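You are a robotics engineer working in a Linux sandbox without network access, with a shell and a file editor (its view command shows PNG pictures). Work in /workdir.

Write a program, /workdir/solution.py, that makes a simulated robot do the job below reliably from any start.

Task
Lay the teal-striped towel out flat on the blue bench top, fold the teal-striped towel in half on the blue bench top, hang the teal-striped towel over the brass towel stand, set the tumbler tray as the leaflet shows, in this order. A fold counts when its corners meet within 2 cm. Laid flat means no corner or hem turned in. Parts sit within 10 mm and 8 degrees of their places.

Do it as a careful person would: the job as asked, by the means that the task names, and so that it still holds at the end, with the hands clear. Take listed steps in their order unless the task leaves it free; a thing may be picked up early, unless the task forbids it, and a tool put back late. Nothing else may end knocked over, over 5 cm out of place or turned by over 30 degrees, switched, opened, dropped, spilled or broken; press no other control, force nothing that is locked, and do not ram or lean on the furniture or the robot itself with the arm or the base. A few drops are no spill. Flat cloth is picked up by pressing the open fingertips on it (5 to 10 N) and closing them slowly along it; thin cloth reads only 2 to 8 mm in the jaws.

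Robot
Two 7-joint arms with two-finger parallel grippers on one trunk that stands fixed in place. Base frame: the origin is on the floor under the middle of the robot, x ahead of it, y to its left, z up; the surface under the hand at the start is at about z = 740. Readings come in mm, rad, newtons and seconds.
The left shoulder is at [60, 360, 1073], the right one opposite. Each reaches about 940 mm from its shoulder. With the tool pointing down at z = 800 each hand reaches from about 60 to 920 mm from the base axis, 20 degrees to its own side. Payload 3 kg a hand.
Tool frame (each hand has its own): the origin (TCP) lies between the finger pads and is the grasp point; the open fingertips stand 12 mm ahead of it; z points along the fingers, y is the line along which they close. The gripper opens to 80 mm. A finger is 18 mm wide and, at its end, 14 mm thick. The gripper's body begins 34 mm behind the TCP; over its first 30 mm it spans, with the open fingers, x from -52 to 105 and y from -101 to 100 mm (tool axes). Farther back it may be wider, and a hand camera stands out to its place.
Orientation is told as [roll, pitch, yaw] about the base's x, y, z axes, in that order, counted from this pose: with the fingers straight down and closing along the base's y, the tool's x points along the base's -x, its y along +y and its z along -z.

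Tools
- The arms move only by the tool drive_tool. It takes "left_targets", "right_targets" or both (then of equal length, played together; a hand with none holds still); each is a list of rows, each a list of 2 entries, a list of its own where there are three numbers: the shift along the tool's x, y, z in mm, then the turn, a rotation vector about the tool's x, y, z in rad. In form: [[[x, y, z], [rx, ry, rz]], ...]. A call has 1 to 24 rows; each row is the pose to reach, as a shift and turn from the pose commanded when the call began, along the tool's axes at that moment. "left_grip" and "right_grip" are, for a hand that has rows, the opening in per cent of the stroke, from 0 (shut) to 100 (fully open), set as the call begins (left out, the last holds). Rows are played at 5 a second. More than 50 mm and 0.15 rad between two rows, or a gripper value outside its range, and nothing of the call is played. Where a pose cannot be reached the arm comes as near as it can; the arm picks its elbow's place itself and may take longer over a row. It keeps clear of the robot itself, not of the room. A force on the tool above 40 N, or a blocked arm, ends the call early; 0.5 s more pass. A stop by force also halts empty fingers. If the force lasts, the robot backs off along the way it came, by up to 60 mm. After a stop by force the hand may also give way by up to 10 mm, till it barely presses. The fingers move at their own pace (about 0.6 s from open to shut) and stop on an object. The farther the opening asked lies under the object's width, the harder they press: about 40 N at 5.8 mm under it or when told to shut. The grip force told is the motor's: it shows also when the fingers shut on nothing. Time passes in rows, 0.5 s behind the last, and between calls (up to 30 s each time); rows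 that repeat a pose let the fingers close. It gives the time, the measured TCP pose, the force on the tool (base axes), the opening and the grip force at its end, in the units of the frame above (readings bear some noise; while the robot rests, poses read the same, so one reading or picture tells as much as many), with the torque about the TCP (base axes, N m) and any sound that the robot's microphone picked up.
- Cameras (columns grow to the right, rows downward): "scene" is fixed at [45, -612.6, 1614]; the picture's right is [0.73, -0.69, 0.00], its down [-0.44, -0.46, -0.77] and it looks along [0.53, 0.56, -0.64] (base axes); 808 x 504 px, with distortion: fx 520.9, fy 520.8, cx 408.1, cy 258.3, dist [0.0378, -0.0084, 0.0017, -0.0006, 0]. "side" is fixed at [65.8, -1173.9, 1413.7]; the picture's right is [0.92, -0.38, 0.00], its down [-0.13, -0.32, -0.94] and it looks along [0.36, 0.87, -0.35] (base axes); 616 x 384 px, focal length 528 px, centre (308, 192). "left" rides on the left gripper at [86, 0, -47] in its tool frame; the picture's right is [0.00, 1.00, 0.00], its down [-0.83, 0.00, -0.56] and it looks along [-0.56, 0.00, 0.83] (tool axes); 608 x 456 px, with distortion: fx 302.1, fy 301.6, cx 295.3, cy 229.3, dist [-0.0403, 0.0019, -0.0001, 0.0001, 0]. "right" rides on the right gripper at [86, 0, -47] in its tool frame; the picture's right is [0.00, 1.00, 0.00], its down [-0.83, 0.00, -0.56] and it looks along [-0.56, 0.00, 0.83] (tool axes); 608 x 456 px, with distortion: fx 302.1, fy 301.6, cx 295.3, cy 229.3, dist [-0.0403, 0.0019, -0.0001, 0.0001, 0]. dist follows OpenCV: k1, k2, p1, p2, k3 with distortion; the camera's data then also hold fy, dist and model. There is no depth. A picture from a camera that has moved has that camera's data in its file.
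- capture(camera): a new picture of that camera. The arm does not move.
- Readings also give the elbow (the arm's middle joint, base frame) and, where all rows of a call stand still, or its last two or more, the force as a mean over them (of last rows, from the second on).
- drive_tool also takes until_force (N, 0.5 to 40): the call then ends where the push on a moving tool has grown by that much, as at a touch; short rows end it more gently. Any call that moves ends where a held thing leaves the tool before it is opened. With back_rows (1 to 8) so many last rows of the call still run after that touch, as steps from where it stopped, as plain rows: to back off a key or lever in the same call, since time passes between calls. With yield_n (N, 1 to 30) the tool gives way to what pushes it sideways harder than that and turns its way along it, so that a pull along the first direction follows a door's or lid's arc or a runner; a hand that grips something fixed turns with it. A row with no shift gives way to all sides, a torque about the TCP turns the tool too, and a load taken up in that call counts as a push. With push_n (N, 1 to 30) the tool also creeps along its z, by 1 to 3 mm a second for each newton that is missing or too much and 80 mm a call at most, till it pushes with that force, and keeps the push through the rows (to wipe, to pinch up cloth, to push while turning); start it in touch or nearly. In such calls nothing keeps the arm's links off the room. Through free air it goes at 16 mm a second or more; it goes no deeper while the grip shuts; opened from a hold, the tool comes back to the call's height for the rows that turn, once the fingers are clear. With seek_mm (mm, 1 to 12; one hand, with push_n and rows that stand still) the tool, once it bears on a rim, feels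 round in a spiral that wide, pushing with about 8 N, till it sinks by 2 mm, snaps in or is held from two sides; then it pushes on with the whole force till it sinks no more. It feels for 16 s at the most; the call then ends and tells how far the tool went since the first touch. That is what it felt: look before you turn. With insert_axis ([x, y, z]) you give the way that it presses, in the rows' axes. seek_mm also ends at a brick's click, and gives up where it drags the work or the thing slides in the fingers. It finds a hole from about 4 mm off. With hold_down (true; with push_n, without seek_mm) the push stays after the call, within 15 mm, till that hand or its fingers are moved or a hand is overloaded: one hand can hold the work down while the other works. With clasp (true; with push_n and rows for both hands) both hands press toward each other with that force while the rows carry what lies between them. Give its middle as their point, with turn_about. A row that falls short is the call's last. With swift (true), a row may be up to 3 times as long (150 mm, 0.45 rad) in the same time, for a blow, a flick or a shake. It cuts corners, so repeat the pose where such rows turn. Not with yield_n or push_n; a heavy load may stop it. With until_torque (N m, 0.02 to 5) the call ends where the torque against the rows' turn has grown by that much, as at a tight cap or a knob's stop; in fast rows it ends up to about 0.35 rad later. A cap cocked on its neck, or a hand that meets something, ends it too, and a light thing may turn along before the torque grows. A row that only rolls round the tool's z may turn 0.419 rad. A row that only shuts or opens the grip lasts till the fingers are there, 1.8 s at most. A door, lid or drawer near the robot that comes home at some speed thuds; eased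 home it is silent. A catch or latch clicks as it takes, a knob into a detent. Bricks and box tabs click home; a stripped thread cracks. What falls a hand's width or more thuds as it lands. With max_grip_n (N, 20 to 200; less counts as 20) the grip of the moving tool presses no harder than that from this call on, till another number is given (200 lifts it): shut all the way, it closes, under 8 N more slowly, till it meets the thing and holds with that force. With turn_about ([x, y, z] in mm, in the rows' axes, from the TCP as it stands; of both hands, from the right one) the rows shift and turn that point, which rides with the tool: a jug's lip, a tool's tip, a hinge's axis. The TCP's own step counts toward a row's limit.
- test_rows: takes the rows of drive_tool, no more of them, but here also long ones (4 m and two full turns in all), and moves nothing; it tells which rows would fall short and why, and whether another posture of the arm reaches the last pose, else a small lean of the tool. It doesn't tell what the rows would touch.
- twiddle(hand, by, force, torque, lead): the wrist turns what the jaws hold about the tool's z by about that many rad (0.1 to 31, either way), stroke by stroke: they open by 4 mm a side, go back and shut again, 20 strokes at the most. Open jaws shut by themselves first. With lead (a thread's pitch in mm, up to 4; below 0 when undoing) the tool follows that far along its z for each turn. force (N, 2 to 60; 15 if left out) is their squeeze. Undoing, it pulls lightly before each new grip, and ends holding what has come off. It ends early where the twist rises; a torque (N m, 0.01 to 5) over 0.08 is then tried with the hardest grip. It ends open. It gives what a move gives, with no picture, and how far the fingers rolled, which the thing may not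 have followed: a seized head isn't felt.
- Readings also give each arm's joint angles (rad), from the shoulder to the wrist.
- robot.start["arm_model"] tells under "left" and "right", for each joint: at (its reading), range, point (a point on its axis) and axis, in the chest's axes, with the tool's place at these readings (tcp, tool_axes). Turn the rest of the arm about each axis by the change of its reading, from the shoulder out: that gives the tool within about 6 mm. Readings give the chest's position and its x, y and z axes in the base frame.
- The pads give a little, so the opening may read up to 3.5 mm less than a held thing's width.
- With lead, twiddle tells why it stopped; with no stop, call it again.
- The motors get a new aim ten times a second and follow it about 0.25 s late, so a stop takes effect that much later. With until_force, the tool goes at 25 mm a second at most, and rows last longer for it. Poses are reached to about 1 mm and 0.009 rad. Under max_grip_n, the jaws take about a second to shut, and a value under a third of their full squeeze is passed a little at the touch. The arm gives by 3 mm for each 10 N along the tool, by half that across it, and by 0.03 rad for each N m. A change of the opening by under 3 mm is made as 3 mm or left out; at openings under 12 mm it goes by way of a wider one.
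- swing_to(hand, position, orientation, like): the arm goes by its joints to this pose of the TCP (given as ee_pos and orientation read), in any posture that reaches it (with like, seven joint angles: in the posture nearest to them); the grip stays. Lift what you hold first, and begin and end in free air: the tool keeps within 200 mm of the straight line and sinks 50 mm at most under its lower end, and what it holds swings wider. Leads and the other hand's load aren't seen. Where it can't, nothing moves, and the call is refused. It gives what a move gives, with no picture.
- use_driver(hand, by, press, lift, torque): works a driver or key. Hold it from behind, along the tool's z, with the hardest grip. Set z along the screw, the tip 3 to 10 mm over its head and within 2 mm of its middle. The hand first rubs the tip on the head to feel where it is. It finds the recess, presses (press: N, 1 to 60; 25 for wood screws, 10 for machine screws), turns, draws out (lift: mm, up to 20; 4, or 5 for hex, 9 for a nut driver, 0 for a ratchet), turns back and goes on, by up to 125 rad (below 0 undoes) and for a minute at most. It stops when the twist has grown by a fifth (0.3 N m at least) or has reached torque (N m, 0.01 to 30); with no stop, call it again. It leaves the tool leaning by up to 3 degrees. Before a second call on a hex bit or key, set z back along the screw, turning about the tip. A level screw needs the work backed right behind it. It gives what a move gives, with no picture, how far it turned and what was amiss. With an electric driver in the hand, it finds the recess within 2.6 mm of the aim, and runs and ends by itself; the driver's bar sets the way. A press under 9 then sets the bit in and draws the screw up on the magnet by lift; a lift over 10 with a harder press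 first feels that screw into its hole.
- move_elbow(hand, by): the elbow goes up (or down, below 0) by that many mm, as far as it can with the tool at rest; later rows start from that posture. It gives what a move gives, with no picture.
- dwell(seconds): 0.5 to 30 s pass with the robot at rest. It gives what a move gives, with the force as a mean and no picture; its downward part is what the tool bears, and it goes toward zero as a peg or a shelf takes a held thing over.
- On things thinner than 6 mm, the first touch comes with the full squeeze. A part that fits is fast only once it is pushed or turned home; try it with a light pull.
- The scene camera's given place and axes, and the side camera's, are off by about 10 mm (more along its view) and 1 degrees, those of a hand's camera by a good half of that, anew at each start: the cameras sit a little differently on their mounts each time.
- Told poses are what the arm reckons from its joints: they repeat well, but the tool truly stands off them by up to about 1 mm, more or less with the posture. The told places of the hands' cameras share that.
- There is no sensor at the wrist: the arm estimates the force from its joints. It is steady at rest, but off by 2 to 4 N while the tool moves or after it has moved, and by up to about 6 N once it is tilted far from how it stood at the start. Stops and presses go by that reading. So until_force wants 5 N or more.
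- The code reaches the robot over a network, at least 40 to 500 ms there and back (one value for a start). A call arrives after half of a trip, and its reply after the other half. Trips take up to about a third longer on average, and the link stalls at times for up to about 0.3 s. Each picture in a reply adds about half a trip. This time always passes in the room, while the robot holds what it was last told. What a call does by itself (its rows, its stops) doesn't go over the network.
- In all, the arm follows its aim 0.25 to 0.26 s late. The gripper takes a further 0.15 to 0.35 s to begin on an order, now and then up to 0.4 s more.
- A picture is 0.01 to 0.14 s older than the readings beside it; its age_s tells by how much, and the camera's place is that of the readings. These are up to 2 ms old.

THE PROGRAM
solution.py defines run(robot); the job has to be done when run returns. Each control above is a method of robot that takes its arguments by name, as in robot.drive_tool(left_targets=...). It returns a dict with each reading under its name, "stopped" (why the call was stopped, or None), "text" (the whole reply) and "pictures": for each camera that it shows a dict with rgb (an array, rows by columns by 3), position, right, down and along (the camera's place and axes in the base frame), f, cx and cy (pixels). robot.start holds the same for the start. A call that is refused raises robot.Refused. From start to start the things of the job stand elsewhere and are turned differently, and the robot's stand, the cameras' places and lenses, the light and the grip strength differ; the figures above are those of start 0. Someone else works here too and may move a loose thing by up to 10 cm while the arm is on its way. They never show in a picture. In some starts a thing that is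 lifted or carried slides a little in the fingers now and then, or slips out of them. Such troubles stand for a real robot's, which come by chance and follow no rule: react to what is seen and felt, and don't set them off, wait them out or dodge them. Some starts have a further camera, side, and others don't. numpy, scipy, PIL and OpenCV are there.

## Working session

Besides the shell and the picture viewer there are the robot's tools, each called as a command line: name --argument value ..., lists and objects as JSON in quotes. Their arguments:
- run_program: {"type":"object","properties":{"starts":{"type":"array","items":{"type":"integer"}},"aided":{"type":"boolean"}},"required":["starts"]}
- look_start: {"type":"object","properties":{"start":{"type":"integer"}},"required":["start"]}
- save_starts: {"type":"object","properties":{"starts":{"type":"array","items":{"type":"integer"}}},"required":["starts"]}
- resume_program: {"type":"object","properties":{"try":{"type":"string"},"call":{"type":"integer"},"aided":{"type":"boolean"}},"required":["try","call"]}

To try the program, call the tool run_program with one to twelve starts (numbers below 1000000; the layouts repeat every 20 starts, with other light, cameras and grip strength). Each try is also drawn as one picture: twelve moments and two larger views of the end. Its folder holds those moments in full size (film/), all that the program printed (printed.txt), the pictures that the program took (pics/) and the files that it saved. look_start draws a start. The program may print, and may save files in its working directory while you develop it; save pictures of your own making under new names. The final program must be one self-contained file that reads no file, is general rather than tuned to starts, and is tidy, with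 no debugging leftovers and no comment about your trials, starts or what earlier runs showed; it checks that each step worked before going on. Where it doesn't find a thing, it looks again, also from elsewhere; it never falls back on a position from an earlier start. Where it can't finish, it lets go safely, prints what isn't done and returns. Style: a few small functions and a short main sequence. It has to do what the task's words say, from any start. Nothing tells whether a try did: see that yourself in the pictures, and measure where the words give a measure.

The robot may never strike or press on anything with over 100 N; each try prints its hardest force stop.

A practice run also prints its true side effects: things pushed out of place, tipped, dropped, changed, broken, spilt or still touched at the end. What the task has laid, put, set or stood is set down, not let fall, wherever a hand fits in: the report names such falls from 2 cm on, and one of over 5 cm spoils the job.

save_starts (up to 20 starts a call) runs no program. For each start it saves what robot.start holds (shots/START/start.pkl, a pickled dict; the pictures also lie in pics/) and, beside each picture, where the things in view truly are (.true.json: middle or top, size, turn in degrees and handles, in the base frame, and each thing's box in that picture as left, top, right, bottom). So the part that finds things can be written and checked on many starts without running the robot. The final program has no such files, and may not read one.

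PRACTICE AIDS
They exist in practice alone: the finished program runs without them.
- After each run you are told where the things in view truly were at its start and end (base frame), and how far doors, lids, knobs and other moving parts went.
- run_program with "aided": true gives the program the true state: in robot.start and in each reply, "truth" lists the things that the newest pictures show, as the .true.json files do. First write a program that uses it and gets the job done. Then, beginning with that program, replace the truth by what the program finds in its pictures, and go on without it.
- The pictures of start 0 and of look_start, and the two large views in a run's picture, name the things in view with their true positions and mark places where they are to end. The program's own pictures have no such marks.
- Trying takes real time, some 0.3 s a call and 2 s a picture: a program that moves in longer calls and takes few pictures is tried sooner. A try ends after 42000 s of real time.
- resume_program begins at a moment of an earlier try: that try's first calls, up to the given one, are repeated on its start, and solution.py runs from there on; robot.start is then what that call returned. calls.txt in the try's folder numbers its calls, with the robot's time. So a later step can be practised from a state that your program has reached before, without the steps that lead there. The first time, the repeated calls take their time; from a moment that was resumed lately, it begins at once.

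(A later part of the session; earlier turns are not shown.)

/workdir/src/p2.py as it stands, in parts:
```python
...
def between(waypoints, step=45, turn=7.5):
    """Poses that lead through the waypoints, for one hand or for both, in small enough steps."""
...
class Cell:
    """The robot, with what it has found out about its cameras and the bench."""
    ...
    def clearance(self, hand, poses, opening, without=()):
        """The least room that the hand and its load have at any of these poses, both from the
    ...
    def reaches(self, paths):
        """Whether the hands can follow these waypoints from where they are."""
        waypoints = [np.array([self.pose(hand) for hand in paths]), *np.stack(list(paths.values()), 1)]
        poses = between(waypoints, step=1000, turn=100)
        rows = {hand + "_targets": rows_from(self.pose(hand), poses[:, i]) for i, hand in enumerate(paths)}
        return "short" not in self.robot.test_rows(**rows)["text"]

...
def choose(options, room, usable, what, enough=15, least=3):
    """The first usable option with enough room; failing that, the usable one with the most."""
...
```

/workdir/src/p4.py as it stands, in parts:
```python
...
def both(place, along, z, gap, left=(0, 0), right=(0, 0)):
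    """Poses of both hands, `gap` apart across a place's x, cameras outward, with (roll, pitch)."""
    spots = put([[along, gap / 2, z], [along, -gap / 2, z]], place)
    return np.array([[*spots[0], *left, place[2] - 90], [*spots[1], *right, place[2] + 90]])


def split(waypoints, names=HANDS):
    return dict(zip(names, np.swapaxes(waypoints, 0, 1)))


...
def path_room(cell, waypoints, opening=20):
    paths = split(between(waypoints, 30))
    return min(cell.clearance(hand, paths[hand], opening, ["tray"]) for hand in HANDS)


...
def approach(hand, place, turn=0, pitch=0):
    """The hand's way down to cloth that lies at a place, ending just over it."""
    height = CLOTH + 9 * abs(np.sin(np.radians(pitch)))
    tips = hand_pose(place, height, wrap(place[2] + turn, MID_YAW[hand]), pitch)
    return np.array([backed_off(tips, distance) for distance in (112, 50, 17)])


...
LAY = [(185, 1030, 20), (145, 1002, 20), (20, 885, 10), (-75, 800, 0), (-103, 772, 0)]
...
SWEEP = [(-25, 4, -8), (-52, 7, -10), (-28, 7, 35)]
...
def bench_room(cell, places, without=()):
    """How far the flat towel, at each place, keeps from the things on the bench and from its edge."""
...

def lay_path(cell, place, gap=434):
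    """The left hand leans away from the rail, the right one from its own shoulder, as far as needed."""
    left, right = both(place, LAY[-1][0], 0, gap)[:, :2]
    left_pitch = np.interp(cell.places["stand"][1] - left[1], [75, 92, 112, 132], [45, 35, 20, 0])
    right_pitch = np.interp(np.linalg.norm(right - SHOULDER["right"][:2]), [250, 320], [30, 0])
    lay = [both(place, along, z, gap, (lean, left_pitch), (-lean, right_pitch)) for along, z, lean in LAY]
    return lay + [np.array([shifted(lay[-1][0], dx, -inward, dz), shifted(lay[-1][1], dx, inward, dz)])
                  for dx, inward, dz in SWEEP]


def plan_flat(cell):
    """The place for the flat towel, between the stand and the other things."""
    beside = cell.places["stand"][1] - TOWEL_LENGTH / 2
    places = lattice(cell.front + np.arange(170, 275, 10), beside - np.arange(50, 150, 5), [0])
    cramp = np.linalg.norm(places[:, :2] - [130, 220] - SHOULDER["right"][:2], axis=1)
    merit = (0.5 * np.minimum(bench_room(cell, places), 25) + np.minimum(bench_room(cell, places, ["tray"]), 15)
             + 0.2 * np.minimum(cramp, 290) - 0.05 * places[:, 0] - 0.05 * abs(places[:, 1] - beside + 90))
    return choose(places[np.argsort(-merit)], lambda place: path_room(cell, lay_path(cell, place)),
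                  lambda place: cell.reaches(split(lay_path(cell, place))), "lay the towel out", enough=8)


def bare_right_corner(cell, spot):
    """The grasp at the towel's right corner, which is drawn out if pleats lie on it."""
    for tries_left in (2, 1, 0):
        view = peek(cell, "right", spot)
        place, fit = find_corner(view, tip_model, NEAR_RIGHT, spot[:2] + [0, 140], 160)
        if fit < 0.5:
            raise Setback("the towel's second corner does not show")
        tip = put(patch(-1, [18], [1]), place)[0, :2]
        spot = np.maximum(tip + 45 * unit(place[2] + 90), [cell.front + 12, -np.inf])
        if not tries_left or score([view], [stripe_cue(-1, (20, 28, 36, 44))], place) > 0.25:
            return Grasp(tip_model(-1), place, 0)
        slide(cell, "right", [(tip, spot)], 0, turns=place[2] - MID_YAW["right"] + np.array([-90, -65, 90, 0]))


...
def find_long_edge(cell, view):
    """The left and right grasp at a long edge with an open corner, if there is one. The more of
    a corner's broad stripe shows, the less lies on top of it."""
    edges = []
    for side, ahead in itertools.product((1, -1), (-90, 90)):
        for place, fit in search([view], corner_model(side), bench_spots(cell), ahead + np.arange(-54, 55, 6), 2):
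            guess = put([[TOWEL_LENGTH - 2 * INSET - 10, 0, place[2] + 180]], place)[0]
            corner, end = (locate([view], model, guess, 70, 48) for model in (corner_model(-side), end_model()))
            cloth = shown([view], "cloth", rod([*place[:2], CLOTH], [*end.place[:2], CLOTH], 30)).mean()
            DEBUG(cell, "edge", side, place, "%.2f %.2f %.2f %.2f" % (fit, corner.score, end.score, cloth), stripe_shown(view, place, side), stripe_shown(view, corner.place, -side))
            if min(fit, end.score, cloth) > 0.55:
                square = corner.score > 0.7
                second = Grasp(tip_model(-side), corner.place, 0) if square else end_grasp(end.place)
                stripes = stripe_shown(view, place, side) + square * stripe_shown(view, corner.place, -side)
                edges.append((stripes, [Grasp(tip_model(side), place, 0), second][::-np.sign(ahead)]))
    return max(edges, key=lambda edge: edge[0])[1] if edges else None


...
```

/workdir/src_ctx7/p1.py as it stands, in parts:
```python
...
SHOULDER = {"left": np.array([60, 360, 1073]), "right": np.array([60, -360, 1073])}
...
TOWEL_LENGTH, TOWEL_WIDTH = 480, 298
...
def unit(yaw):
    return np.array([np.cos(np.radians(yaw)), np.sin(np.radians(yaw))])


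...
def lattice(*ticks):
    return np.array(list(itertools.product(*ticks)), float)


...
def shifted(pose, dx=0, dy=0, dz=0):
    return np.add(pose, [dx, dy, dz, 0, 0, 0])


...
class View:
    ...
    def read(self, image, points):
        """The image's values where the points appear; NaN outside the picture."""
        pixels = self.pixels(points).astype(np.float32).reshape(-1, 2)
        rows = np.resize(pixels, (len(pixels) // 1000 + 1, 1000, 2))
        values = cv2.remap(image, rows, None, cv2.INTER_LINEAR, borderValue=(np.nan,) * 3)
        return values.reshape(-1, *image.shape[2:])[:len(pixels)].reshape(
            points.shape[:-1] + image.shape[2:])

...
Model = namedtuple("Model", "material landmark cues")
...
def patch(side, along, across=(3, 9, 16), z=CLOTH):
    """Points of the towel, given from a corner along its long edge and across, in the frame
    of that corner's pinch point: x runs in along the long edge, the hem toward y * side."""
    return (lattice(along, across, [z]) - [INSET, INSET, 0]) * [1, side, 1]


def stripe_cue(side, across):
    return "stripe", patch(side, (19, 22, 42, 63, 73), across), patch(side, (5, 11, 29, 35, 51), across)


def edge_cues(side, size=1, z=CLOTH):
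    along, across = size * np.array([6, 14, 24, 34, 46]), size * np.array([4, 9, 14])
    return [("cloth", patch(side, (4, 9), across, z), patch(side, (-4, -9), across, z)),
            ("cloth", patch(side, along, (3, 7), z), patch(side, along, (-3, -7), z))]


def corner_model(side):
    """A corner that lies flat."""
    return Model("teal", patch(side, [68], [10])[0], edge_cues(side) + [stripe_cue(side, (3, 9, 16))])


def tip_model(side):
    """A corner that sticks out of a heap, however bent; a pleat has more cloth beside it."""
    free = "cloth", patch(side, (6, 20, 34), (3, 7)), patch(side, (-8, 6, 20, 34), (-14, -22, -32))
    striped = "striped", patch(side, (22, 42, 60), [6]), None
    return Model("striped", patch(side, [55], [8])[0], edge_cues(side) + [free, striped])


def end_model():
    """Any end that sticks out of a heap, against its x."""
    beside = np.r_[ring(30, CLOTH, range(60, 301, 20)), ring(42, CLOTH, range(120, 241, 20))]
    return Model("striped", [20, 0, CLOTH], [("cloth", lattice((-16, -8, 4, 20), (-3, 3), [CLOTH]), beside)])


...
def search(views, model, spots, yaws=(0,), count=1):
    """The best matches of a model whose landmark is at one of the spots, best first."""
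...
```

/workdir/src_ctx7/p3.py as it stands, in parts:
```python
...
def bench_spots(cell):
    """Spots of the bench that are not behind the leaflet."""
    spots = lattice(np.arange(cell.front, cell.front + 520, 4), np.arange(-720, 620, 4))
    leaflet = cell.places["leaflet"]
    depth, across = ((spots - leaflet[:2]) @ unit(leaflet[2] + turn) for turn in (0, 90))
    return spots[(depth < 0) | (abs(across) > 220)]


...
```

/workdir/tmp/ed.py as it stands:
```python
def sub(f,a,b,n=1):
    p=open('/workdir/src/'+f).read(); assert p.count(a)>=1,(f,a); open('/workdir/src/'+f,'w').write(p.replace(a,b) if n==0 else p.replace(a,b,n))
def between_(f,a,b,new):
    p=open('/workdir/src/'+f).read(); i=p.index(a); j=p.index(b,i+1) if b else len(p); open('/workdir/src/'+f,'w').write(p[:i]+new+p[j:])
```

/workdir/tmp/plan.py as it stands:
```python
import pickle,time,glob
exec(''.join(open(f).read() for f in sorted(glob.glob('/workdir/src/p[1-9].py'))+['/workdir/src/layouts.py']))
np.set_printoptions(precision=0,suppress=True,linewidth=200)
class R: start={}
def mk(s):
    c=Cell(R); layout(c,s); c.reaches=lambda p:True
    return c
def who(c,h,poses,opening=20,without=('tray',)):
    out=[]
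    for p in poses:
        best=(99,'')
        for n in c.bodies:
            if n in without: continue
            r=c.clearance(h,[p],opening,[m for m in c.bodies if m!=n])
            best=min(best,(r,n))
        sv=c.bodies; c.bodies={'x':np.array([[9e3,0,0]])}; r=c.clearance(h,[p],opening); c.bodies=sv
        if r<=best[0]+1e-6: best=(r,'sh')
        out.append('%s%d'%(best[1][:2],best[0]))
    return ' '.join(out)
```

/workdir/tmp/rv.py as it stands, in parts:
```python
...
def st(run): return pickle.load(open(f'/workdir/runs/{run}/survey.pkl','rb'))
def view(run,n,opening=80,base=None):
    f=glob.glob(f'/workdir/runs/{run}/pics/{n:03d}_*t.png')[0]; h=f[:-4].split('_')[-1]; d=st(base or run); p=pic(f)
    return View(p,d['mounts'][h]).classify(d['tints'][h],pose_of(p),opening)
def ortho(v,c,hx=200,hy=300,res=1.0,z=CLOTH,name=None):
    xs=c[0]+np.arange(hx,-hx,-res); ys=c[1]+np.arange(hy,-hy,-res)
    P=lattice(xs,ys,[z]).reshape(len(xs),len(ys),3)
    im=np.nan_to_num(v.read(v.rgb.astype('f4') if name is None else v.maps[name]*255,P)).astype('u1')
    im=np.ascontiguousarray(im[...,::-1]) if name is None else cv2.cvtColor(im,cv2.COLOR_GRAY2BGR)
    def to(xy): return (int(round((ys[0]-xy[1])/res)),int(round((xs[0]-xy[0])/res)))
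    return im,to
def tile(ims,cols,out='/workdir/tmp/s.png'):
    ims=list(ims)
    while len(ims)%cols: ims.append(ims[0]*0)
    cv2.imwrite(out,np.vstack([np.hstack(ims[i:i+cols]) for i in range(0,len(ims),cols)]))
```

View /workdir/tmp/a.png

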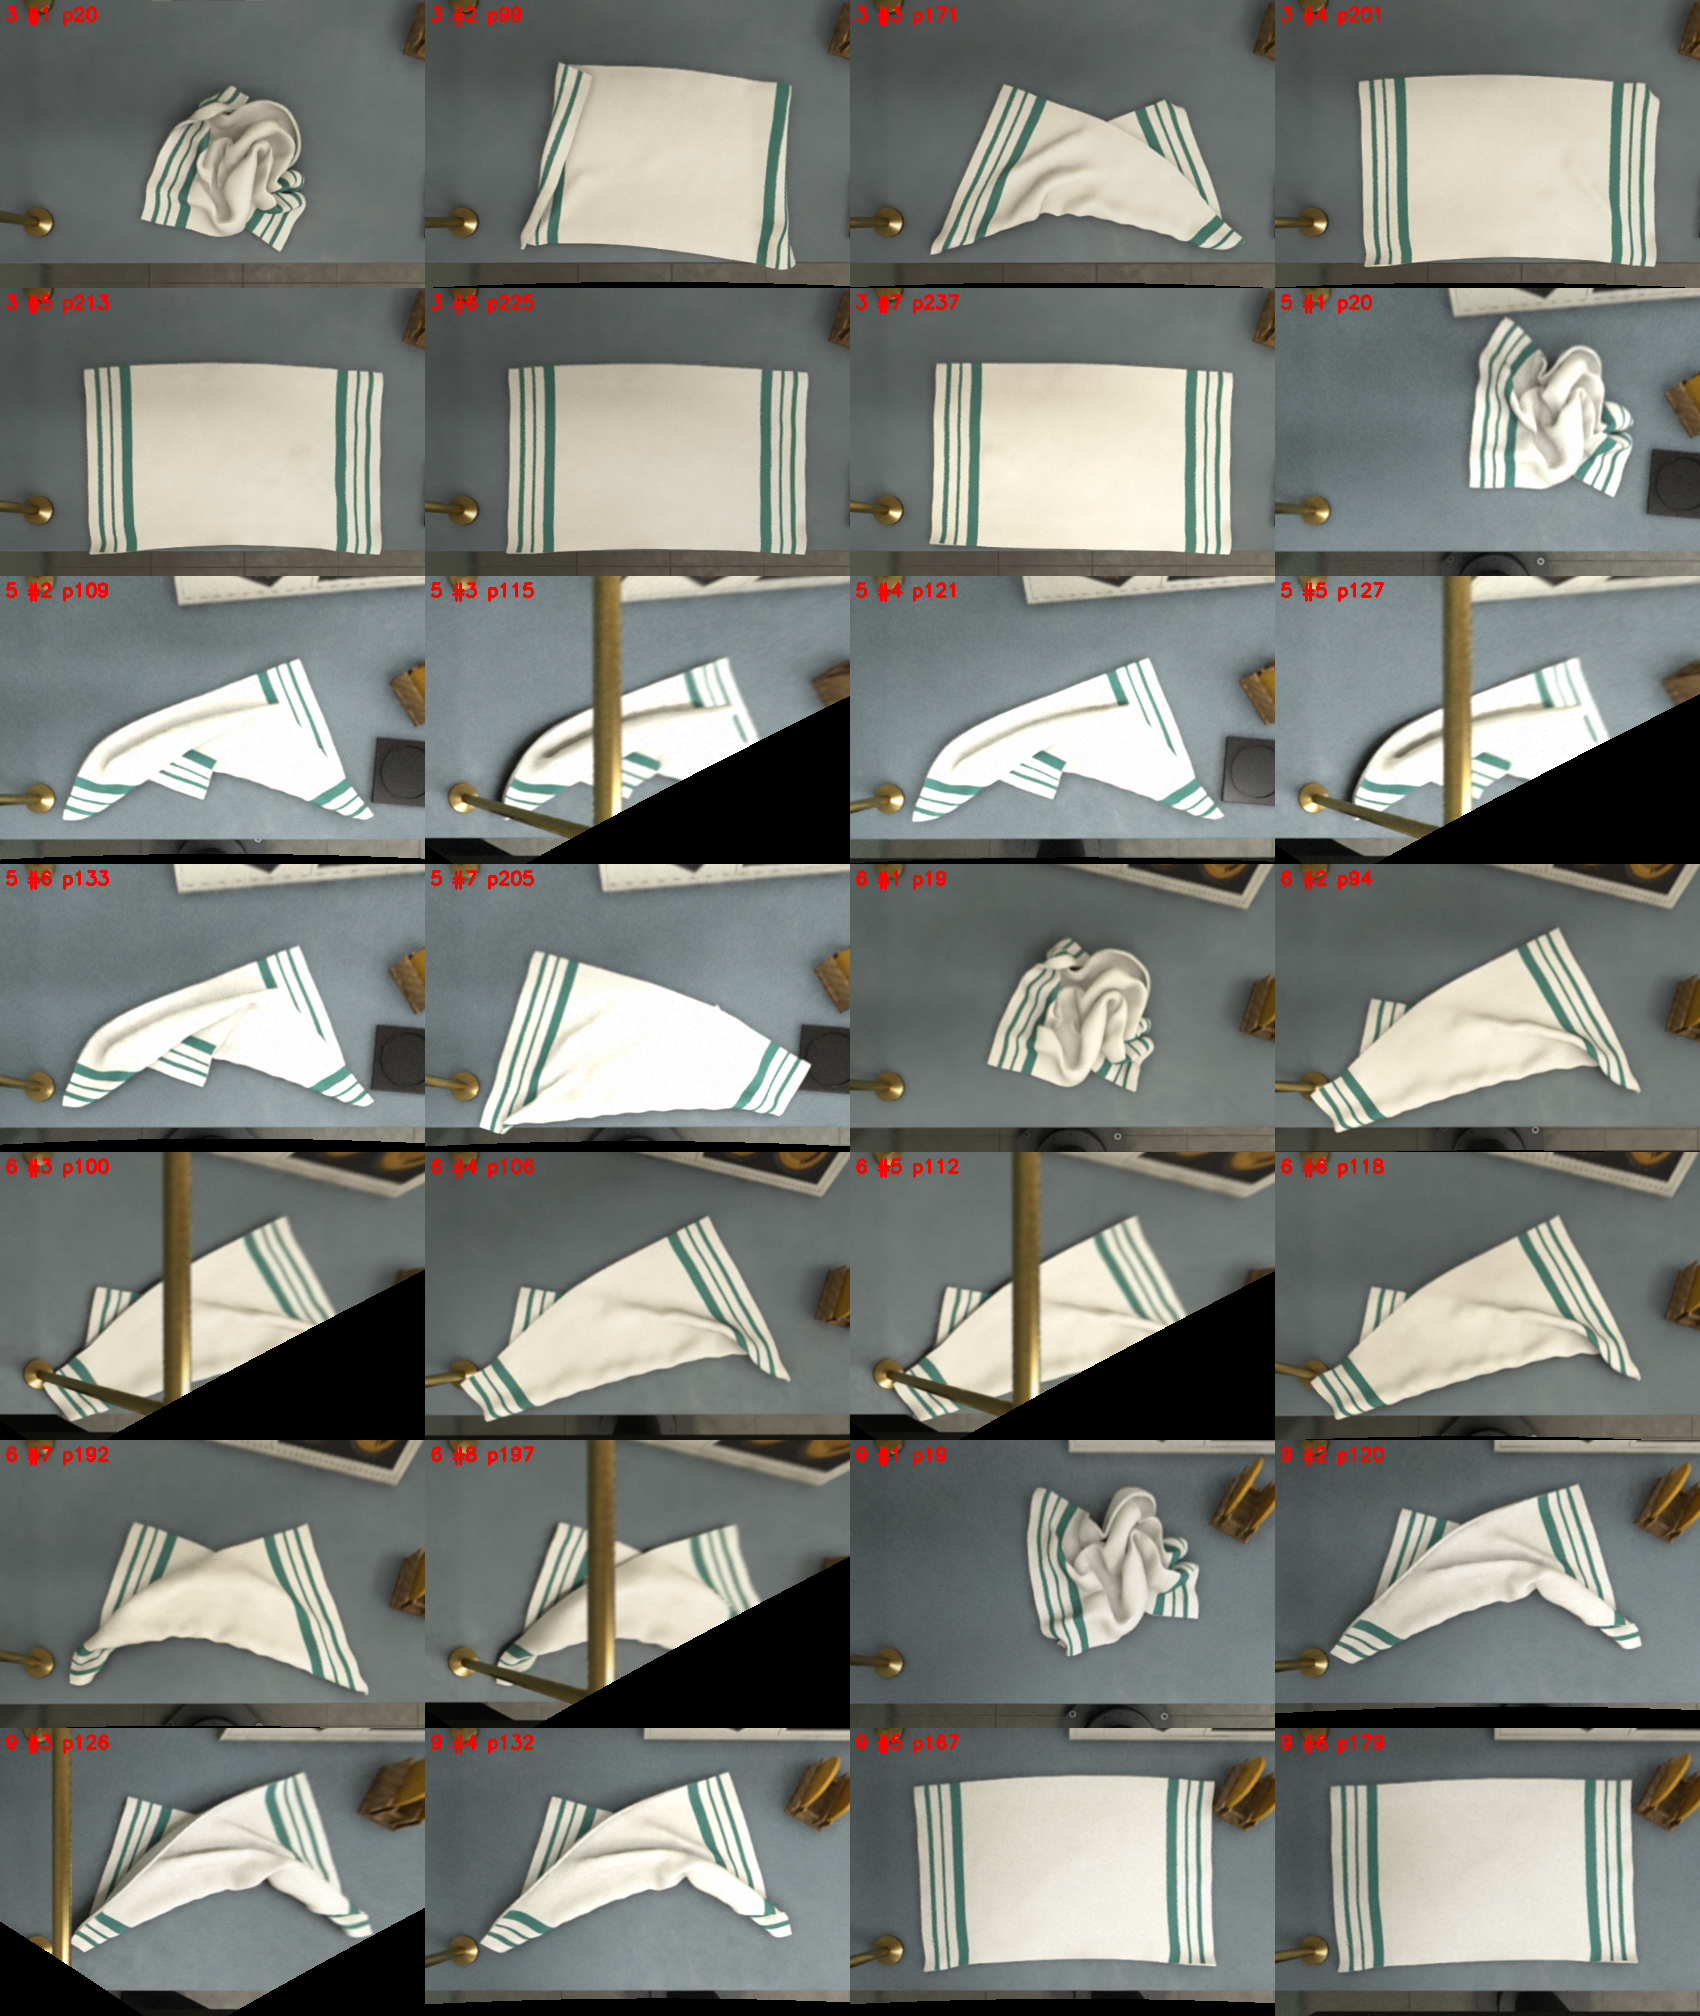

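View /workdir/tmp/s.png

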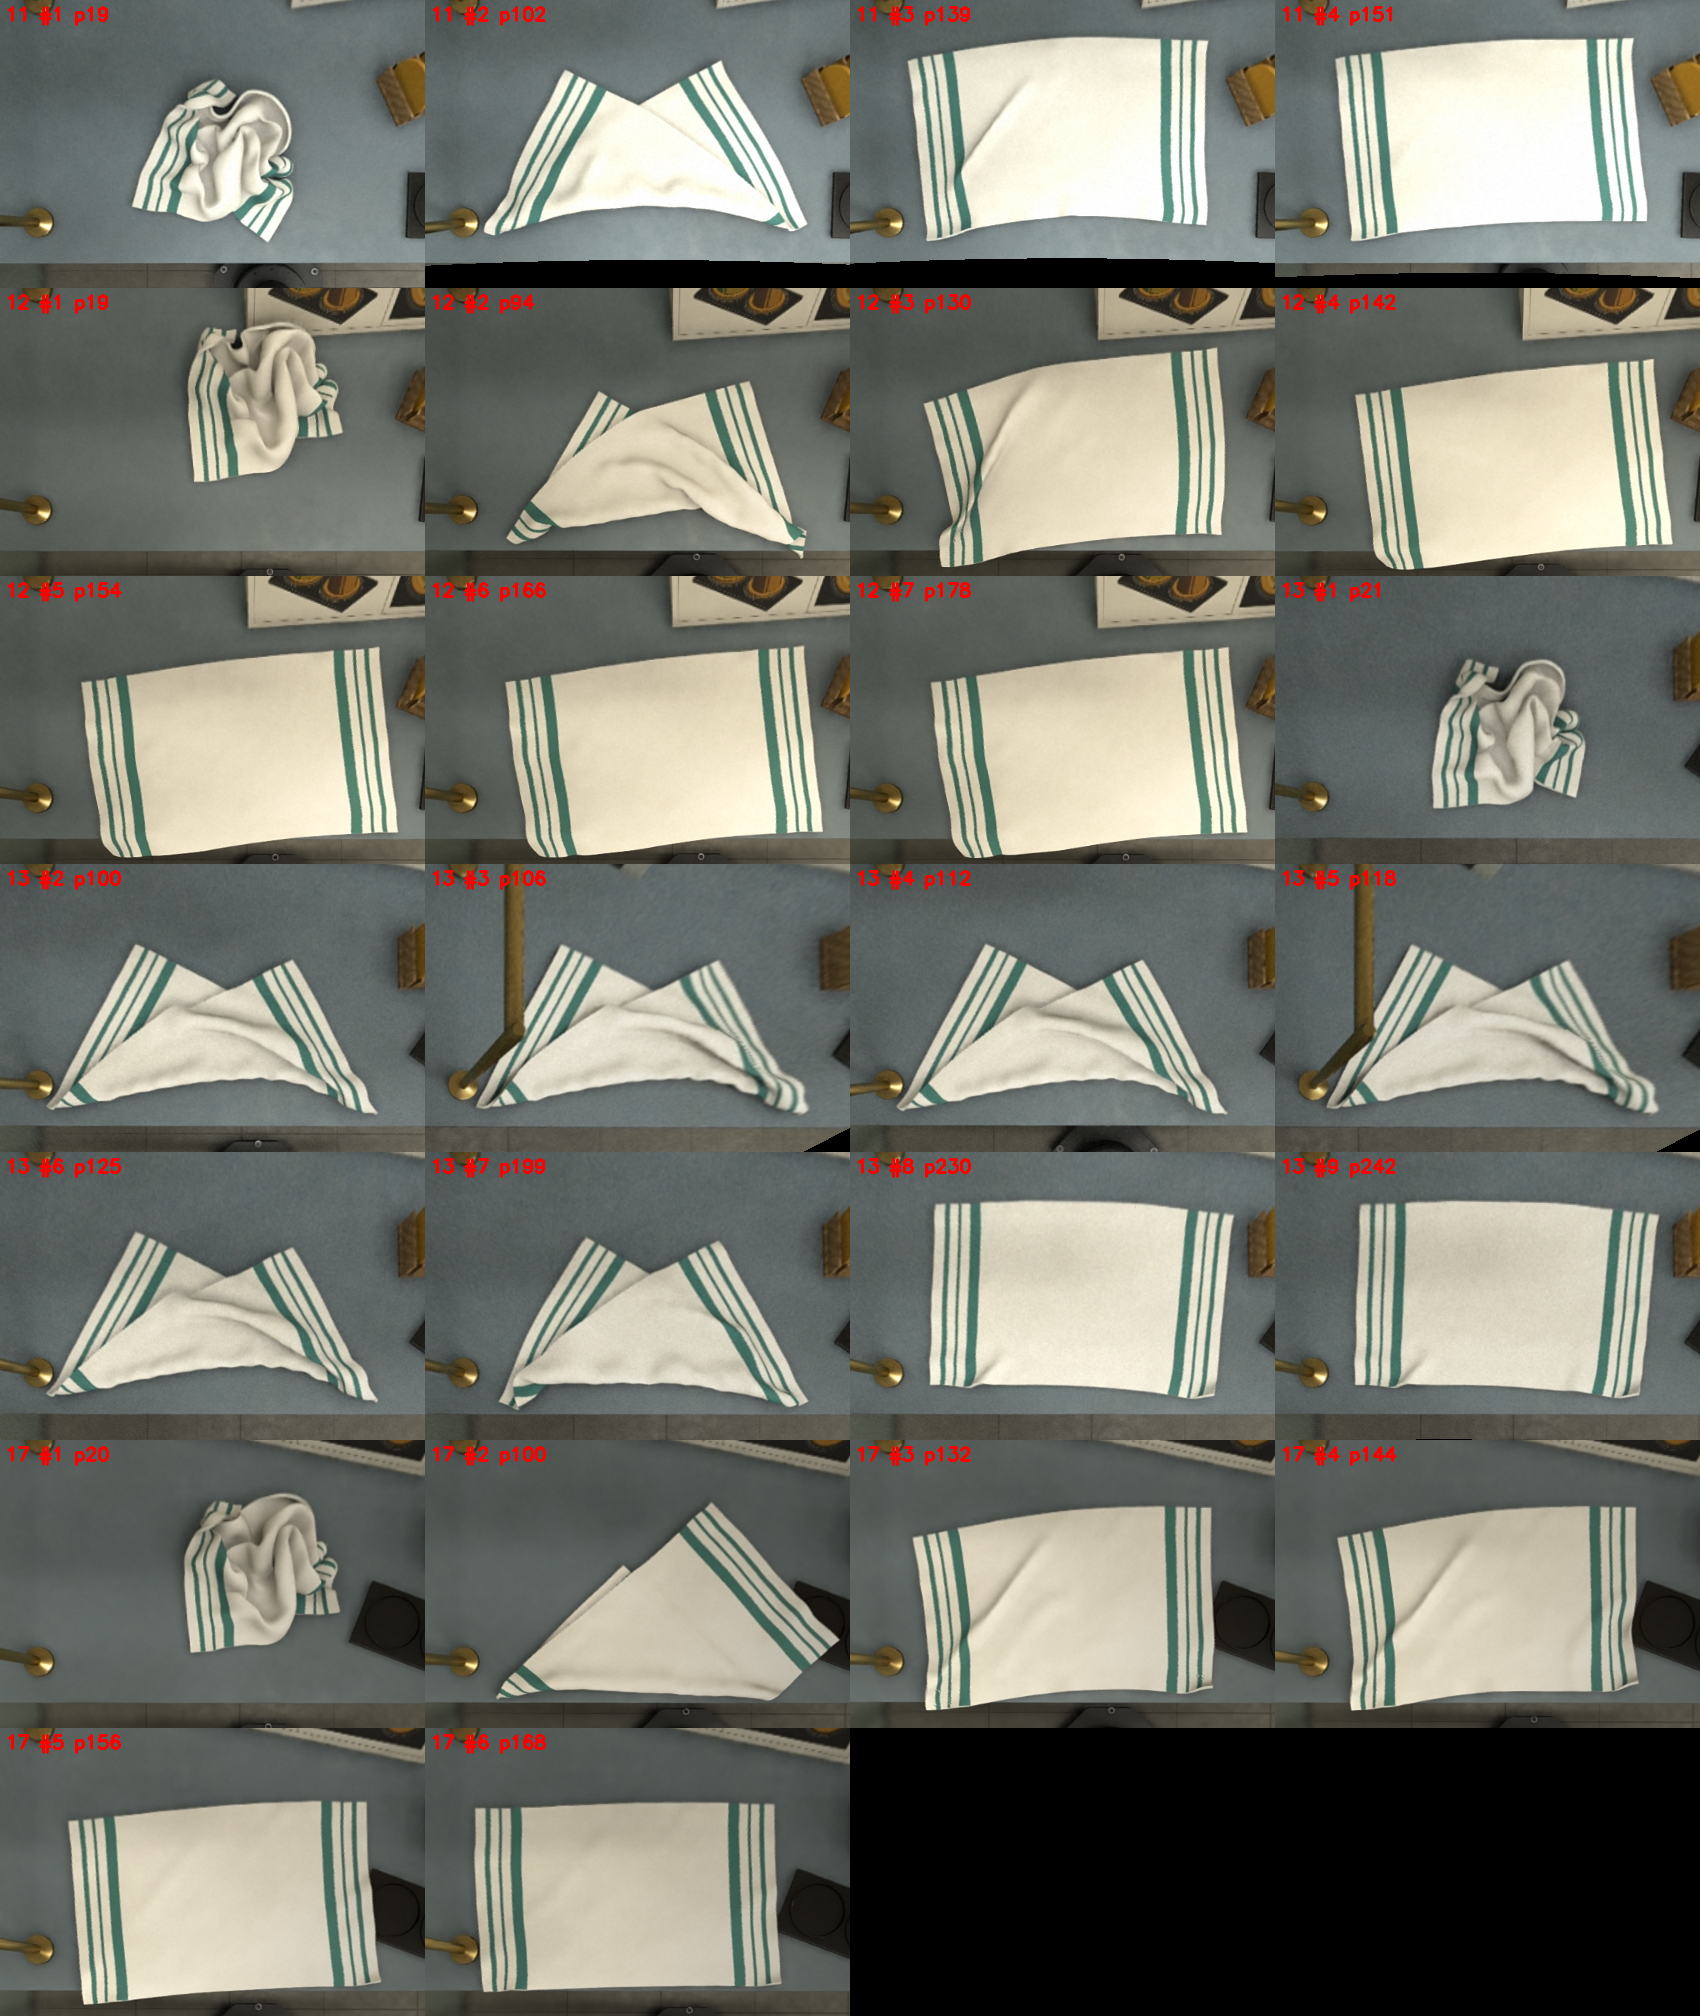

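```bash
cd /workdir; cat > tmp/t2.py <<'EOF'
exec(open('/workdir/tmp/plan.py').read())
for s in (5,13):
  c=mk(s); sy=c.places['stand'][1]
  for yaw in (-50,-70,-95):
    print('L',s,'yaw',yaw,'cols dy',list(range(40,141,15)))
    for dx in (30,60,90,120,150,180):
        row=[]
        for dy in range(40,141,15):
            pl=np.array([c.front+dx,sy-dy,yaw])
            row.append(max(c.clearance('left',between(approach('left',pl,t,p),25),44,['tray']) for t in (0,20,-20) for p in (0,10,20,30)))
        print('  ',dx,np.array(row))
for s in range(20):
    c=mk(s); p=plan_flat(c)
    print(s,p,'dy %.0f'%(c.places['stand'][1]-p[1]-217),'dx %.0f'%(p[0]-103-c.front),np.array([[path_room(c,lay_path(c,np.array([p[0]+dx,c.places['stand'][1]-217-dy,0]))[:5]) for dx in (0,30,60)] for dy in (110,130)]).ravel())
EOF
python3 tmp/t2.py
```

```text
L 5 yaw -50 cols dy [40, 55, 70, 85, 100, 115, 130]
   30 [10. 16. 21. 30. 42. 55. 60.]
   60 [-5.  7. 17. 26. 37. 48. 60.]
   90 [-15.  -8.   0.  14.  28.  42.  56.]
   120 [11.  8. 17. 29. 40. 52. 60.]
   150 [13. 26. 39. 47. 57. 60. 60.]
   180 [15. 28. 41. 55. 60. 60. 60.]
L 5 yaw -70 cols dy [40, 55, 70, 85, 100, 115, 130]
   30 [10. 16. 21. 30. 42. 55. 60.]
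   60 [-5.  7. 17. 26. 37. 48. 60.]
   90 [-0. -0.  2. 14. 28. 42. 56.]
   120 [11. 22. 30. 34. 44. 54. 60.]
   150 [13. 26. 39. 51. 60. 60. 60.]
   180 [15. 28. 41. 55. 60. 60. 60.]
L 5 yaw -95 cols dy [40, 55, 70, 85, 100, 115, 130]
   30 [ 8. 12. 16. 22. 32. 43. 56.]
   60 [-12.  -5.   1.  12.  23.  37.  52.]
   90 [ 8. 17. 28. 35. 43. 54. 60.]
   120 [11. 19. 33. 39. 47. 60. 60.]
   150 [14. 27. 40. 49. 60. 60. 60.]
   180 [16. 29. 42. 56. 60. 60. 60.]
L 13 yaw -50 cols dy [40, 55, 70, 85, 100, 115, 130]
   30 [ 9. 18. 23. 34. 46. 57. 60.]
   60 [ 4.  8. 18. 28. 38. 49. 60.]
   90 [-8.  5. 16. 27. 41. 55. 60.]
   120 [11.  5. 15. 27. 39. 54. 60.]
   150 [16. 29. 37. 46. 58. 60. 60.]
   180 [16. 29. 42. 55. 60. 60. 60.]
L 13 yaw -70 cols dy [40, 55, 70, 85, 100, 115, 130]
   30 [ 9. 18. 23. 34. 46. 57. 60.]
   60 [-1.  8. 18. 28. 38. 49. 60.]
   90 [-2. -2.  2. 12. 27. 41. 55.]
   120 [20. 28. 28. 32. 42. 52. 60.]
   150 [22. 35. 48. 60. 60. 60. 60.]
   180 [21. 34. 47. 60. 60. 60. 60.]
L 13 yaw -95 cols dy [40, 55, 70, 85, 100, 115, 130]
   30 [10. 14. 18. 23. 34. 44. 56.]
   60 [-14.  -8.  -0.  10.  22.  37.  52.]
   90 [ 8. 16. 26. 32. 41. 52. 60.]
   120 [18. 29. 34. 40. 54. 60. 60.]
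   150 [20. 34. 47. 60. 60. 60. 60.]
   180 [20. 33. 46. 59. 60. 60. 60.]
0 [436. 121.   0.] dy 73 dx 67 [12. 12. 11. 12. 14. 13.]
1 [554. 121.   0.] dy 73 dx 87 [11. 11. 11. 14. 14. 14.]
2 [496.  40.   0.] dy 103 dx 77 [11. 11. 11. 14. 14. 14.]
3 [644.  95.   0.] dy 98 dx 77 [11. 11. 11. 14. 14. 13.]
4 [494. 129.   0.] dy 113 dx 77 [11. 11. 11. 13. 14. 14.]
5 [408. -30.   0.] dy 73 dx 87 [11. 11.  2. -3. -7. -7.]
6 [394. -28.   0.] dy 73 dx 77 [12. 10. -1.  2. -6. -8.]
7 [446.  35.   0.] dy 108 dx 77 [12. 11. 11. 14. 14. 14.]
8 [416.  41.   0.] dy 103 dx 97 [12. 11. 11. 12. 12. 13.]
9 [446. 170.   0.] dy 73 dx 127 [10.  8. -8. 12.  8. -9.]
10 [476. -63.   0.] dy 108 dx 157 [11. 11. 11. -4. -2.  1.]
11 [436. 171.   0.] dy 73 dx 117 [ 10.  -1. -10.   7.  -8. -16.]
12 [486. 140.   0.] dy 103 dx 67 [12. 11. 11. 14. 13. -4.]
13 [548. 101.   0.] dy 93 dx 77 [11. 11. 10. 14. 14. -0.]
14 [546.  80.   0.] dy 113 dx 77 [11. 11. 11. 14. 14. 14.]
15 [486.  70.   0.] dy 73 dx 67 [11. 11. 11. 14. 14. 14.]
16 [446. 121.   0.] dy 73 dx 77 [12. 11. 11. 14. 14. 14.]
17 [516. 166.   0.] dy 73 dx 97 [10. 11. 11. 14. 14. 15.]
18 [446.  96.   0.] dy 98 dx 77 [12. 11. 11. 14. 14. 13.]
19 [446.  -4.   0.] dy 98 dx 127 [11. 11. 10.  2. -4. -4.]
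```

```bash
cd /workdir; cat > tmp/e1.py <<'EOF'
exec(open('/workdir/tmp/ed.py').read())
between_('p1.py','def corner_model(','def tip_model','''def corner_model(side, size=1):
    """A corner that lies flat."""
    stripes = stripe_cue(side, size * np.array([3, 9, 16]))
    return Model("teal", patch(side, [68], [10])[0], edge_cues(side, size) + [stripes])


''')
sub('p4.py','search([view], corner_model(side), bench_spots(cell), ahead','search([view], corner_model(side, 2.2), bench_spots(cell), ahead')
sub('p4.py','for model in (corner_model(-side), end_model())','for model in (corner_model(-side, 2.2), end_model())')
between_('p4.py','def lay_path(','def bare_right','''def lay_path(cell, place, gap=434):
    """The left hand leans away from the rail, the right one from its own shoulder, as far as needed."""
    left, right = both(place, LAY[-1][0], 0, gap)[:, :2]
    left_pitch = np.interp(cell.places["stand"][1] - left[1], [75, 92, 112, 132], [45, 35, 20, 0])
    right_pitch = np.interp(np.linalg.norm(right - SHOULDER["right"][:2]), [250, 320], [30, 0])
    return [both(place, along, z, gap, (lean, left_pitch), (-lean, right_pitch)) for along, z, lean in LAY]


def sweep_path(poses):
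    return [np.array([shifted(poses[0], dx, -inward, dz), shifted(poses[1], dx, inward, dz)]) for dx, inward, dz in SWEEP]


def plan_flat(cell, lift):
    """The place to lay the towel, between the stand and the other things. After a lift by its
    diagonal, the end next to the stand must leave room for a hand."""
    def path(place):
        poses = lay_path(cell, place)
        return poses + (sweep_path(poses[-1]) if lift == "edge" else [shifted(poses[-1], -22, 0, dz) for dz in (0, 35)])
    beside = cell.places["stand"][1] - TOWEL_LENGTH / 2
    places = lattice(cell.front + np.arange(170, 275, 10), beside - np.arange(85 if lift == "diagonal" else 50, 150, 5), [0])
    cramp = np.linalg.norm(places[:, :2] - [130, 220] - SHOULDER["right"][:2], axis=1)
    merit = (0.5 * np.minimum(bench_room(cell, places), 25) + np.minimum(bench_room(cell, places, ["tray"]), 15)
             + 0.2 * np.minimum(cramp, 290) - 0.05 * places[:, 0] - 0.05 * abs(places[:, 1] - beside + 90))
    return choose(places[np.argsort(-merit)], lambda place: path_room(cell, path(place)),
                  lambda place: cell.reaches(split(path(place))), "lay the towel out", enough=8)


''')
EOF
python3 tmp/e1.py; ./make.sh;  python3 - <<'EOF'
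exec(open('/workdir/tmp/plan.py').read())
for s in range(20):
    c=mk(s); print(s,c.front,end=' ')
    for l in ('near','edge','diagonal'):
        try: p=plan_flat(c,l); print(p[:2],'%.0f'%path_room(c,lay_path(c,p)),end=' | ')
        except Setback: print('none',end=' | ')
    print()
EOF
cat > tmp/t3.py <<'EOF'
exec(open('/workdir/tmp/rv.py').read())
def DEBUG(c,*a):
    if float(a[3][:4])>0.5: print('   ',*a)
class R: start={}
ims=[]
for r,n in [('048_start%d'%s,n) for s,n in ((3,99),(3,171),(5,109),(5,205),(6,94),(6,192),(9,120),(11,102),(12,94),(13,100),(13,199),(17,100))]+[('045_start12',118),('045_start6',120),('045_start6',269),('045_start3',90)]:
    d=st(r); c=Cell(R); c.front=d['front']; c.places=d['places']; t=time.time(); v=view(r,n,0)
    print(r,n); e=find_long_edge(c,v)
    im,to=ortho(v,np.array([d['front']+190,d['places']['stand'][1]-280]),230,340,1.6)
    for g in e or ():
        cv2.circle(im,to(g.place),4,(0,0,255) if g.opening==36 else (255,0,0),2); cv2.line(im,to(g.place),to(g.place[:2]+50*unit(g.place[2])),(0,0,255),1)
    ims.append(im)
tile(ims,4)
EOF
python3 tmp/t3.py
```

```text
1544 solution.py
0 266 [436. 121.] 11 | [436. 121.] 11 | [446.  86.] 11 | 
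1 364 [554. 121.] 10 | [554. 121.] 10 | [544.  86.] 10 | 
2 316 [496.  40.] 10 | [496.  40.] 10 | [496.  35.] 10 | 
3 464 [644.  95.] 12 | [644.  95.] 12 | [634.  80.] 12 | 
4 314 [494. 129.] 11 | [494. 129.] 11 | [494. 129.] 11 | 
5 218 [418. -30.] 10 | [408. -30.] 10 | [458. -65.] 10 | 
6 214 [394. -28.] 10 | [394. -28.] 10 | [404. -63.] 11 | 
7 266 [446.  35.] 11 | [446.  35.] 11 | [446.  35.] 11 | 
8 216 [416.  41.] 11 | [416.  41.] 11 | [426.  36.] 11 | 
9 216 [446. 170.] 8 | [446. 170.] 8 | [466. 135.] 10 | 
10 216 [476. -63.] 10 | [476. -63.] 10 | [476. -63.] 10 | 
11 216 [436. 171.] 11 | [436. 171.] 11 | none | 
12 316 [486. 140.] 12 | [486. 140.] 12 | [486. 135.] 11 | 
13 368 [548. 101.] 11 | [548. 101.] 11 | [538.  86.] 11 | 
14 366 [546.  80.] 13 | [546.  80.] 13 | [546.  80.] 13 | 
15 316 [486.  70.] 10 | [486.  70.] 10 | [486.  35.] 10 | 
16 266 [446. 121.] 10 | [446. 121.] 10 | [446.  86.] 11 | 
17 316 [496. 161.] 8 | [516. 166.] 8 | [516. 116.] 12 | 
18 266 [446.  96.] 13 | [446.  96.] 13 | [446.  86.] 11 | 
19 216 [446.  -4.] 12 | [446.  -4.] 12 | [456. -14.] 10 | 
048_start3 99
048_start3 171
    edge 1 [707.  -43.7 107. ] 0.69 0.37 0.95 0.96 357 1306
    edge -1 [ 728.4  217.2 -111.7] 0.89 0.30 0.93 0.95 1306 176
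048_start5 109
    edge 1 [301.2   8.9 -22.3] 0.52 0.00 0.00 0.06 301 0
    edge 1 [ 480.8 -146.4  111.3] 0.78 0.70 0.93 0.93 216 615
    edge 1 [ 260.  -250.1   39.6] 0.67 0.00 0.00 0.03 511 0
    edge -1 [260.7 201.2 -22.5] 0.70 0.00 0.00 0.06 615 0
048_start5 205
    edge 1 [ 308.5 -269.2   59.4] 0.86 0.80 0.77 0.96 919 1143
    edge -1 [ 474.1  134.  -105.8] 0.80 0.86 0.87 0.97 1143 919
    edge -1 [ 254.6 -239.6   71.9] 0.66 0.38 0.77 0.94 919 1143
048_start6 94
    edge 1 [228.  215.9 -68.2] 0.77 0.41 0.95 0.29 747 683
    edge 1 [ 509.2 -122.1  117.6] 0.81 0.83 0.90 0.97 683 747
    edge -1 [262.8 239.5 -52.8] 0.83 0.81 0.77 0.97 747 683
    edge -1 [398.4 155.2 -98. ] 0.61 0.24 0.96 0.86 6 10
048_start6 192
    edge 1 [ 477.1 -155.9  107. ] 0.83 0.08 0.95 0.90 1191 87
    edge -1 [ 482.3   97.1 -109.9] 0.79 0.20 0.95 0.94 278 121
048_start9 120
    edge 1 [541.5  44.7 106.2] 0.85 0.00 0.56 0.95 518 0
    edge -1 [ 504.3  303.2 -105.7] 0.83 0.24 0.99 0.94 155 106
    edge -1 [301.2 401.1 -35.6] 0.78 0.00 -0.00 0.78 501 0
048_start11 102
    edge 1 [514.2  57.3 118.7] 0.89 0.39 0.96 0.91 970 1540
    edge -1 [ 499.9  288.8 -116.7] 0.90 0.25 0.91 0.98 1540 970
048_start12 94
    edge 1 [564.8  12.4 105.7] 0.92 0.00 0.69 0.95 694 0
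    edge -1 [ 546.   234.2 -117.1] 0.66 0.14 0.95 0.99 15 203
    edge -1 [340.6 366.8 -38.2] 0.65 0.00 0.00 0.03 362 0
048_start13 100
    edge 1 [608.7   9.4 117.6] 0.84 0.32 0.99 0.98 857 312
    edge -1 [ 631.2  246.3 -117.3] 0.84 0.22 0.97 0.95 578 53
048_start13 199
    edge 1 [617.7   7.6 117.8] 0.87 0.29 0.92 0.95 1387 30
    edge -1 [ 623.8  207.2 -121.6] 0.82 0.27 0.94 0.91 489 1387
048_start17 100
    edge 1 [611.1  60.9 132.2] 0.85 0.41 0.96 0.96 1600 451
    edge -1 [ 418.8 -113.3  134.1] 0.94 0.00 0.00 0.08 1600 0
045_start12 118
    edge 1 [382.7 376.  -89.4] 0.65 0.83 0.74 0.98 231 1351
    edge 1 [580.1 -70.8  84.1] 0.87 0.89 0.82 0.96 1351 1113
    edge -1 [606.3 368.3 -90. ] 0.89 0.88 0.84 0.98 1113 1351
    edge -1 [381.6 -63.7  91. ] 0.83 0.66 0.92 0.99 1351 231
045_start6 120
    edge 1 [279.4 165.9 -89. ] 0.76 0.51 0.89 0.96 1176 719
    edge -1 [ 289.  -266.6   91.9] 0.51 0.76 0.84 0.95 719 1176
045_start6 269
    edge 1 [ 465.3 -279.1   85.7] 0.84 0.83 0.79 0.97 1091 1147
    edge 1 [ 331.7 -271.8  104.1] 0.52 0.43 0.91 0.97 1091 232
    edge -1 [485.7 158.7 -89.8] 0.83 0.84 0.81 0.97 1147 1091
    edge -1 [ 296.7 -277.2   94.6] 0.87 0.48 0.91 0.96 1091 232
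045_start3 90
    edge 1 [724.7  -0.4  81.2] 0.74 0.00 0.00 0.11 463 0
    edge 1 [605.   83.1  27.4] 0.56 0.00 0.00 0.04 513 0
    edge -1 [603.9  85.1  40.1] 0.64 0.00 0.00 0.04 513 0
```

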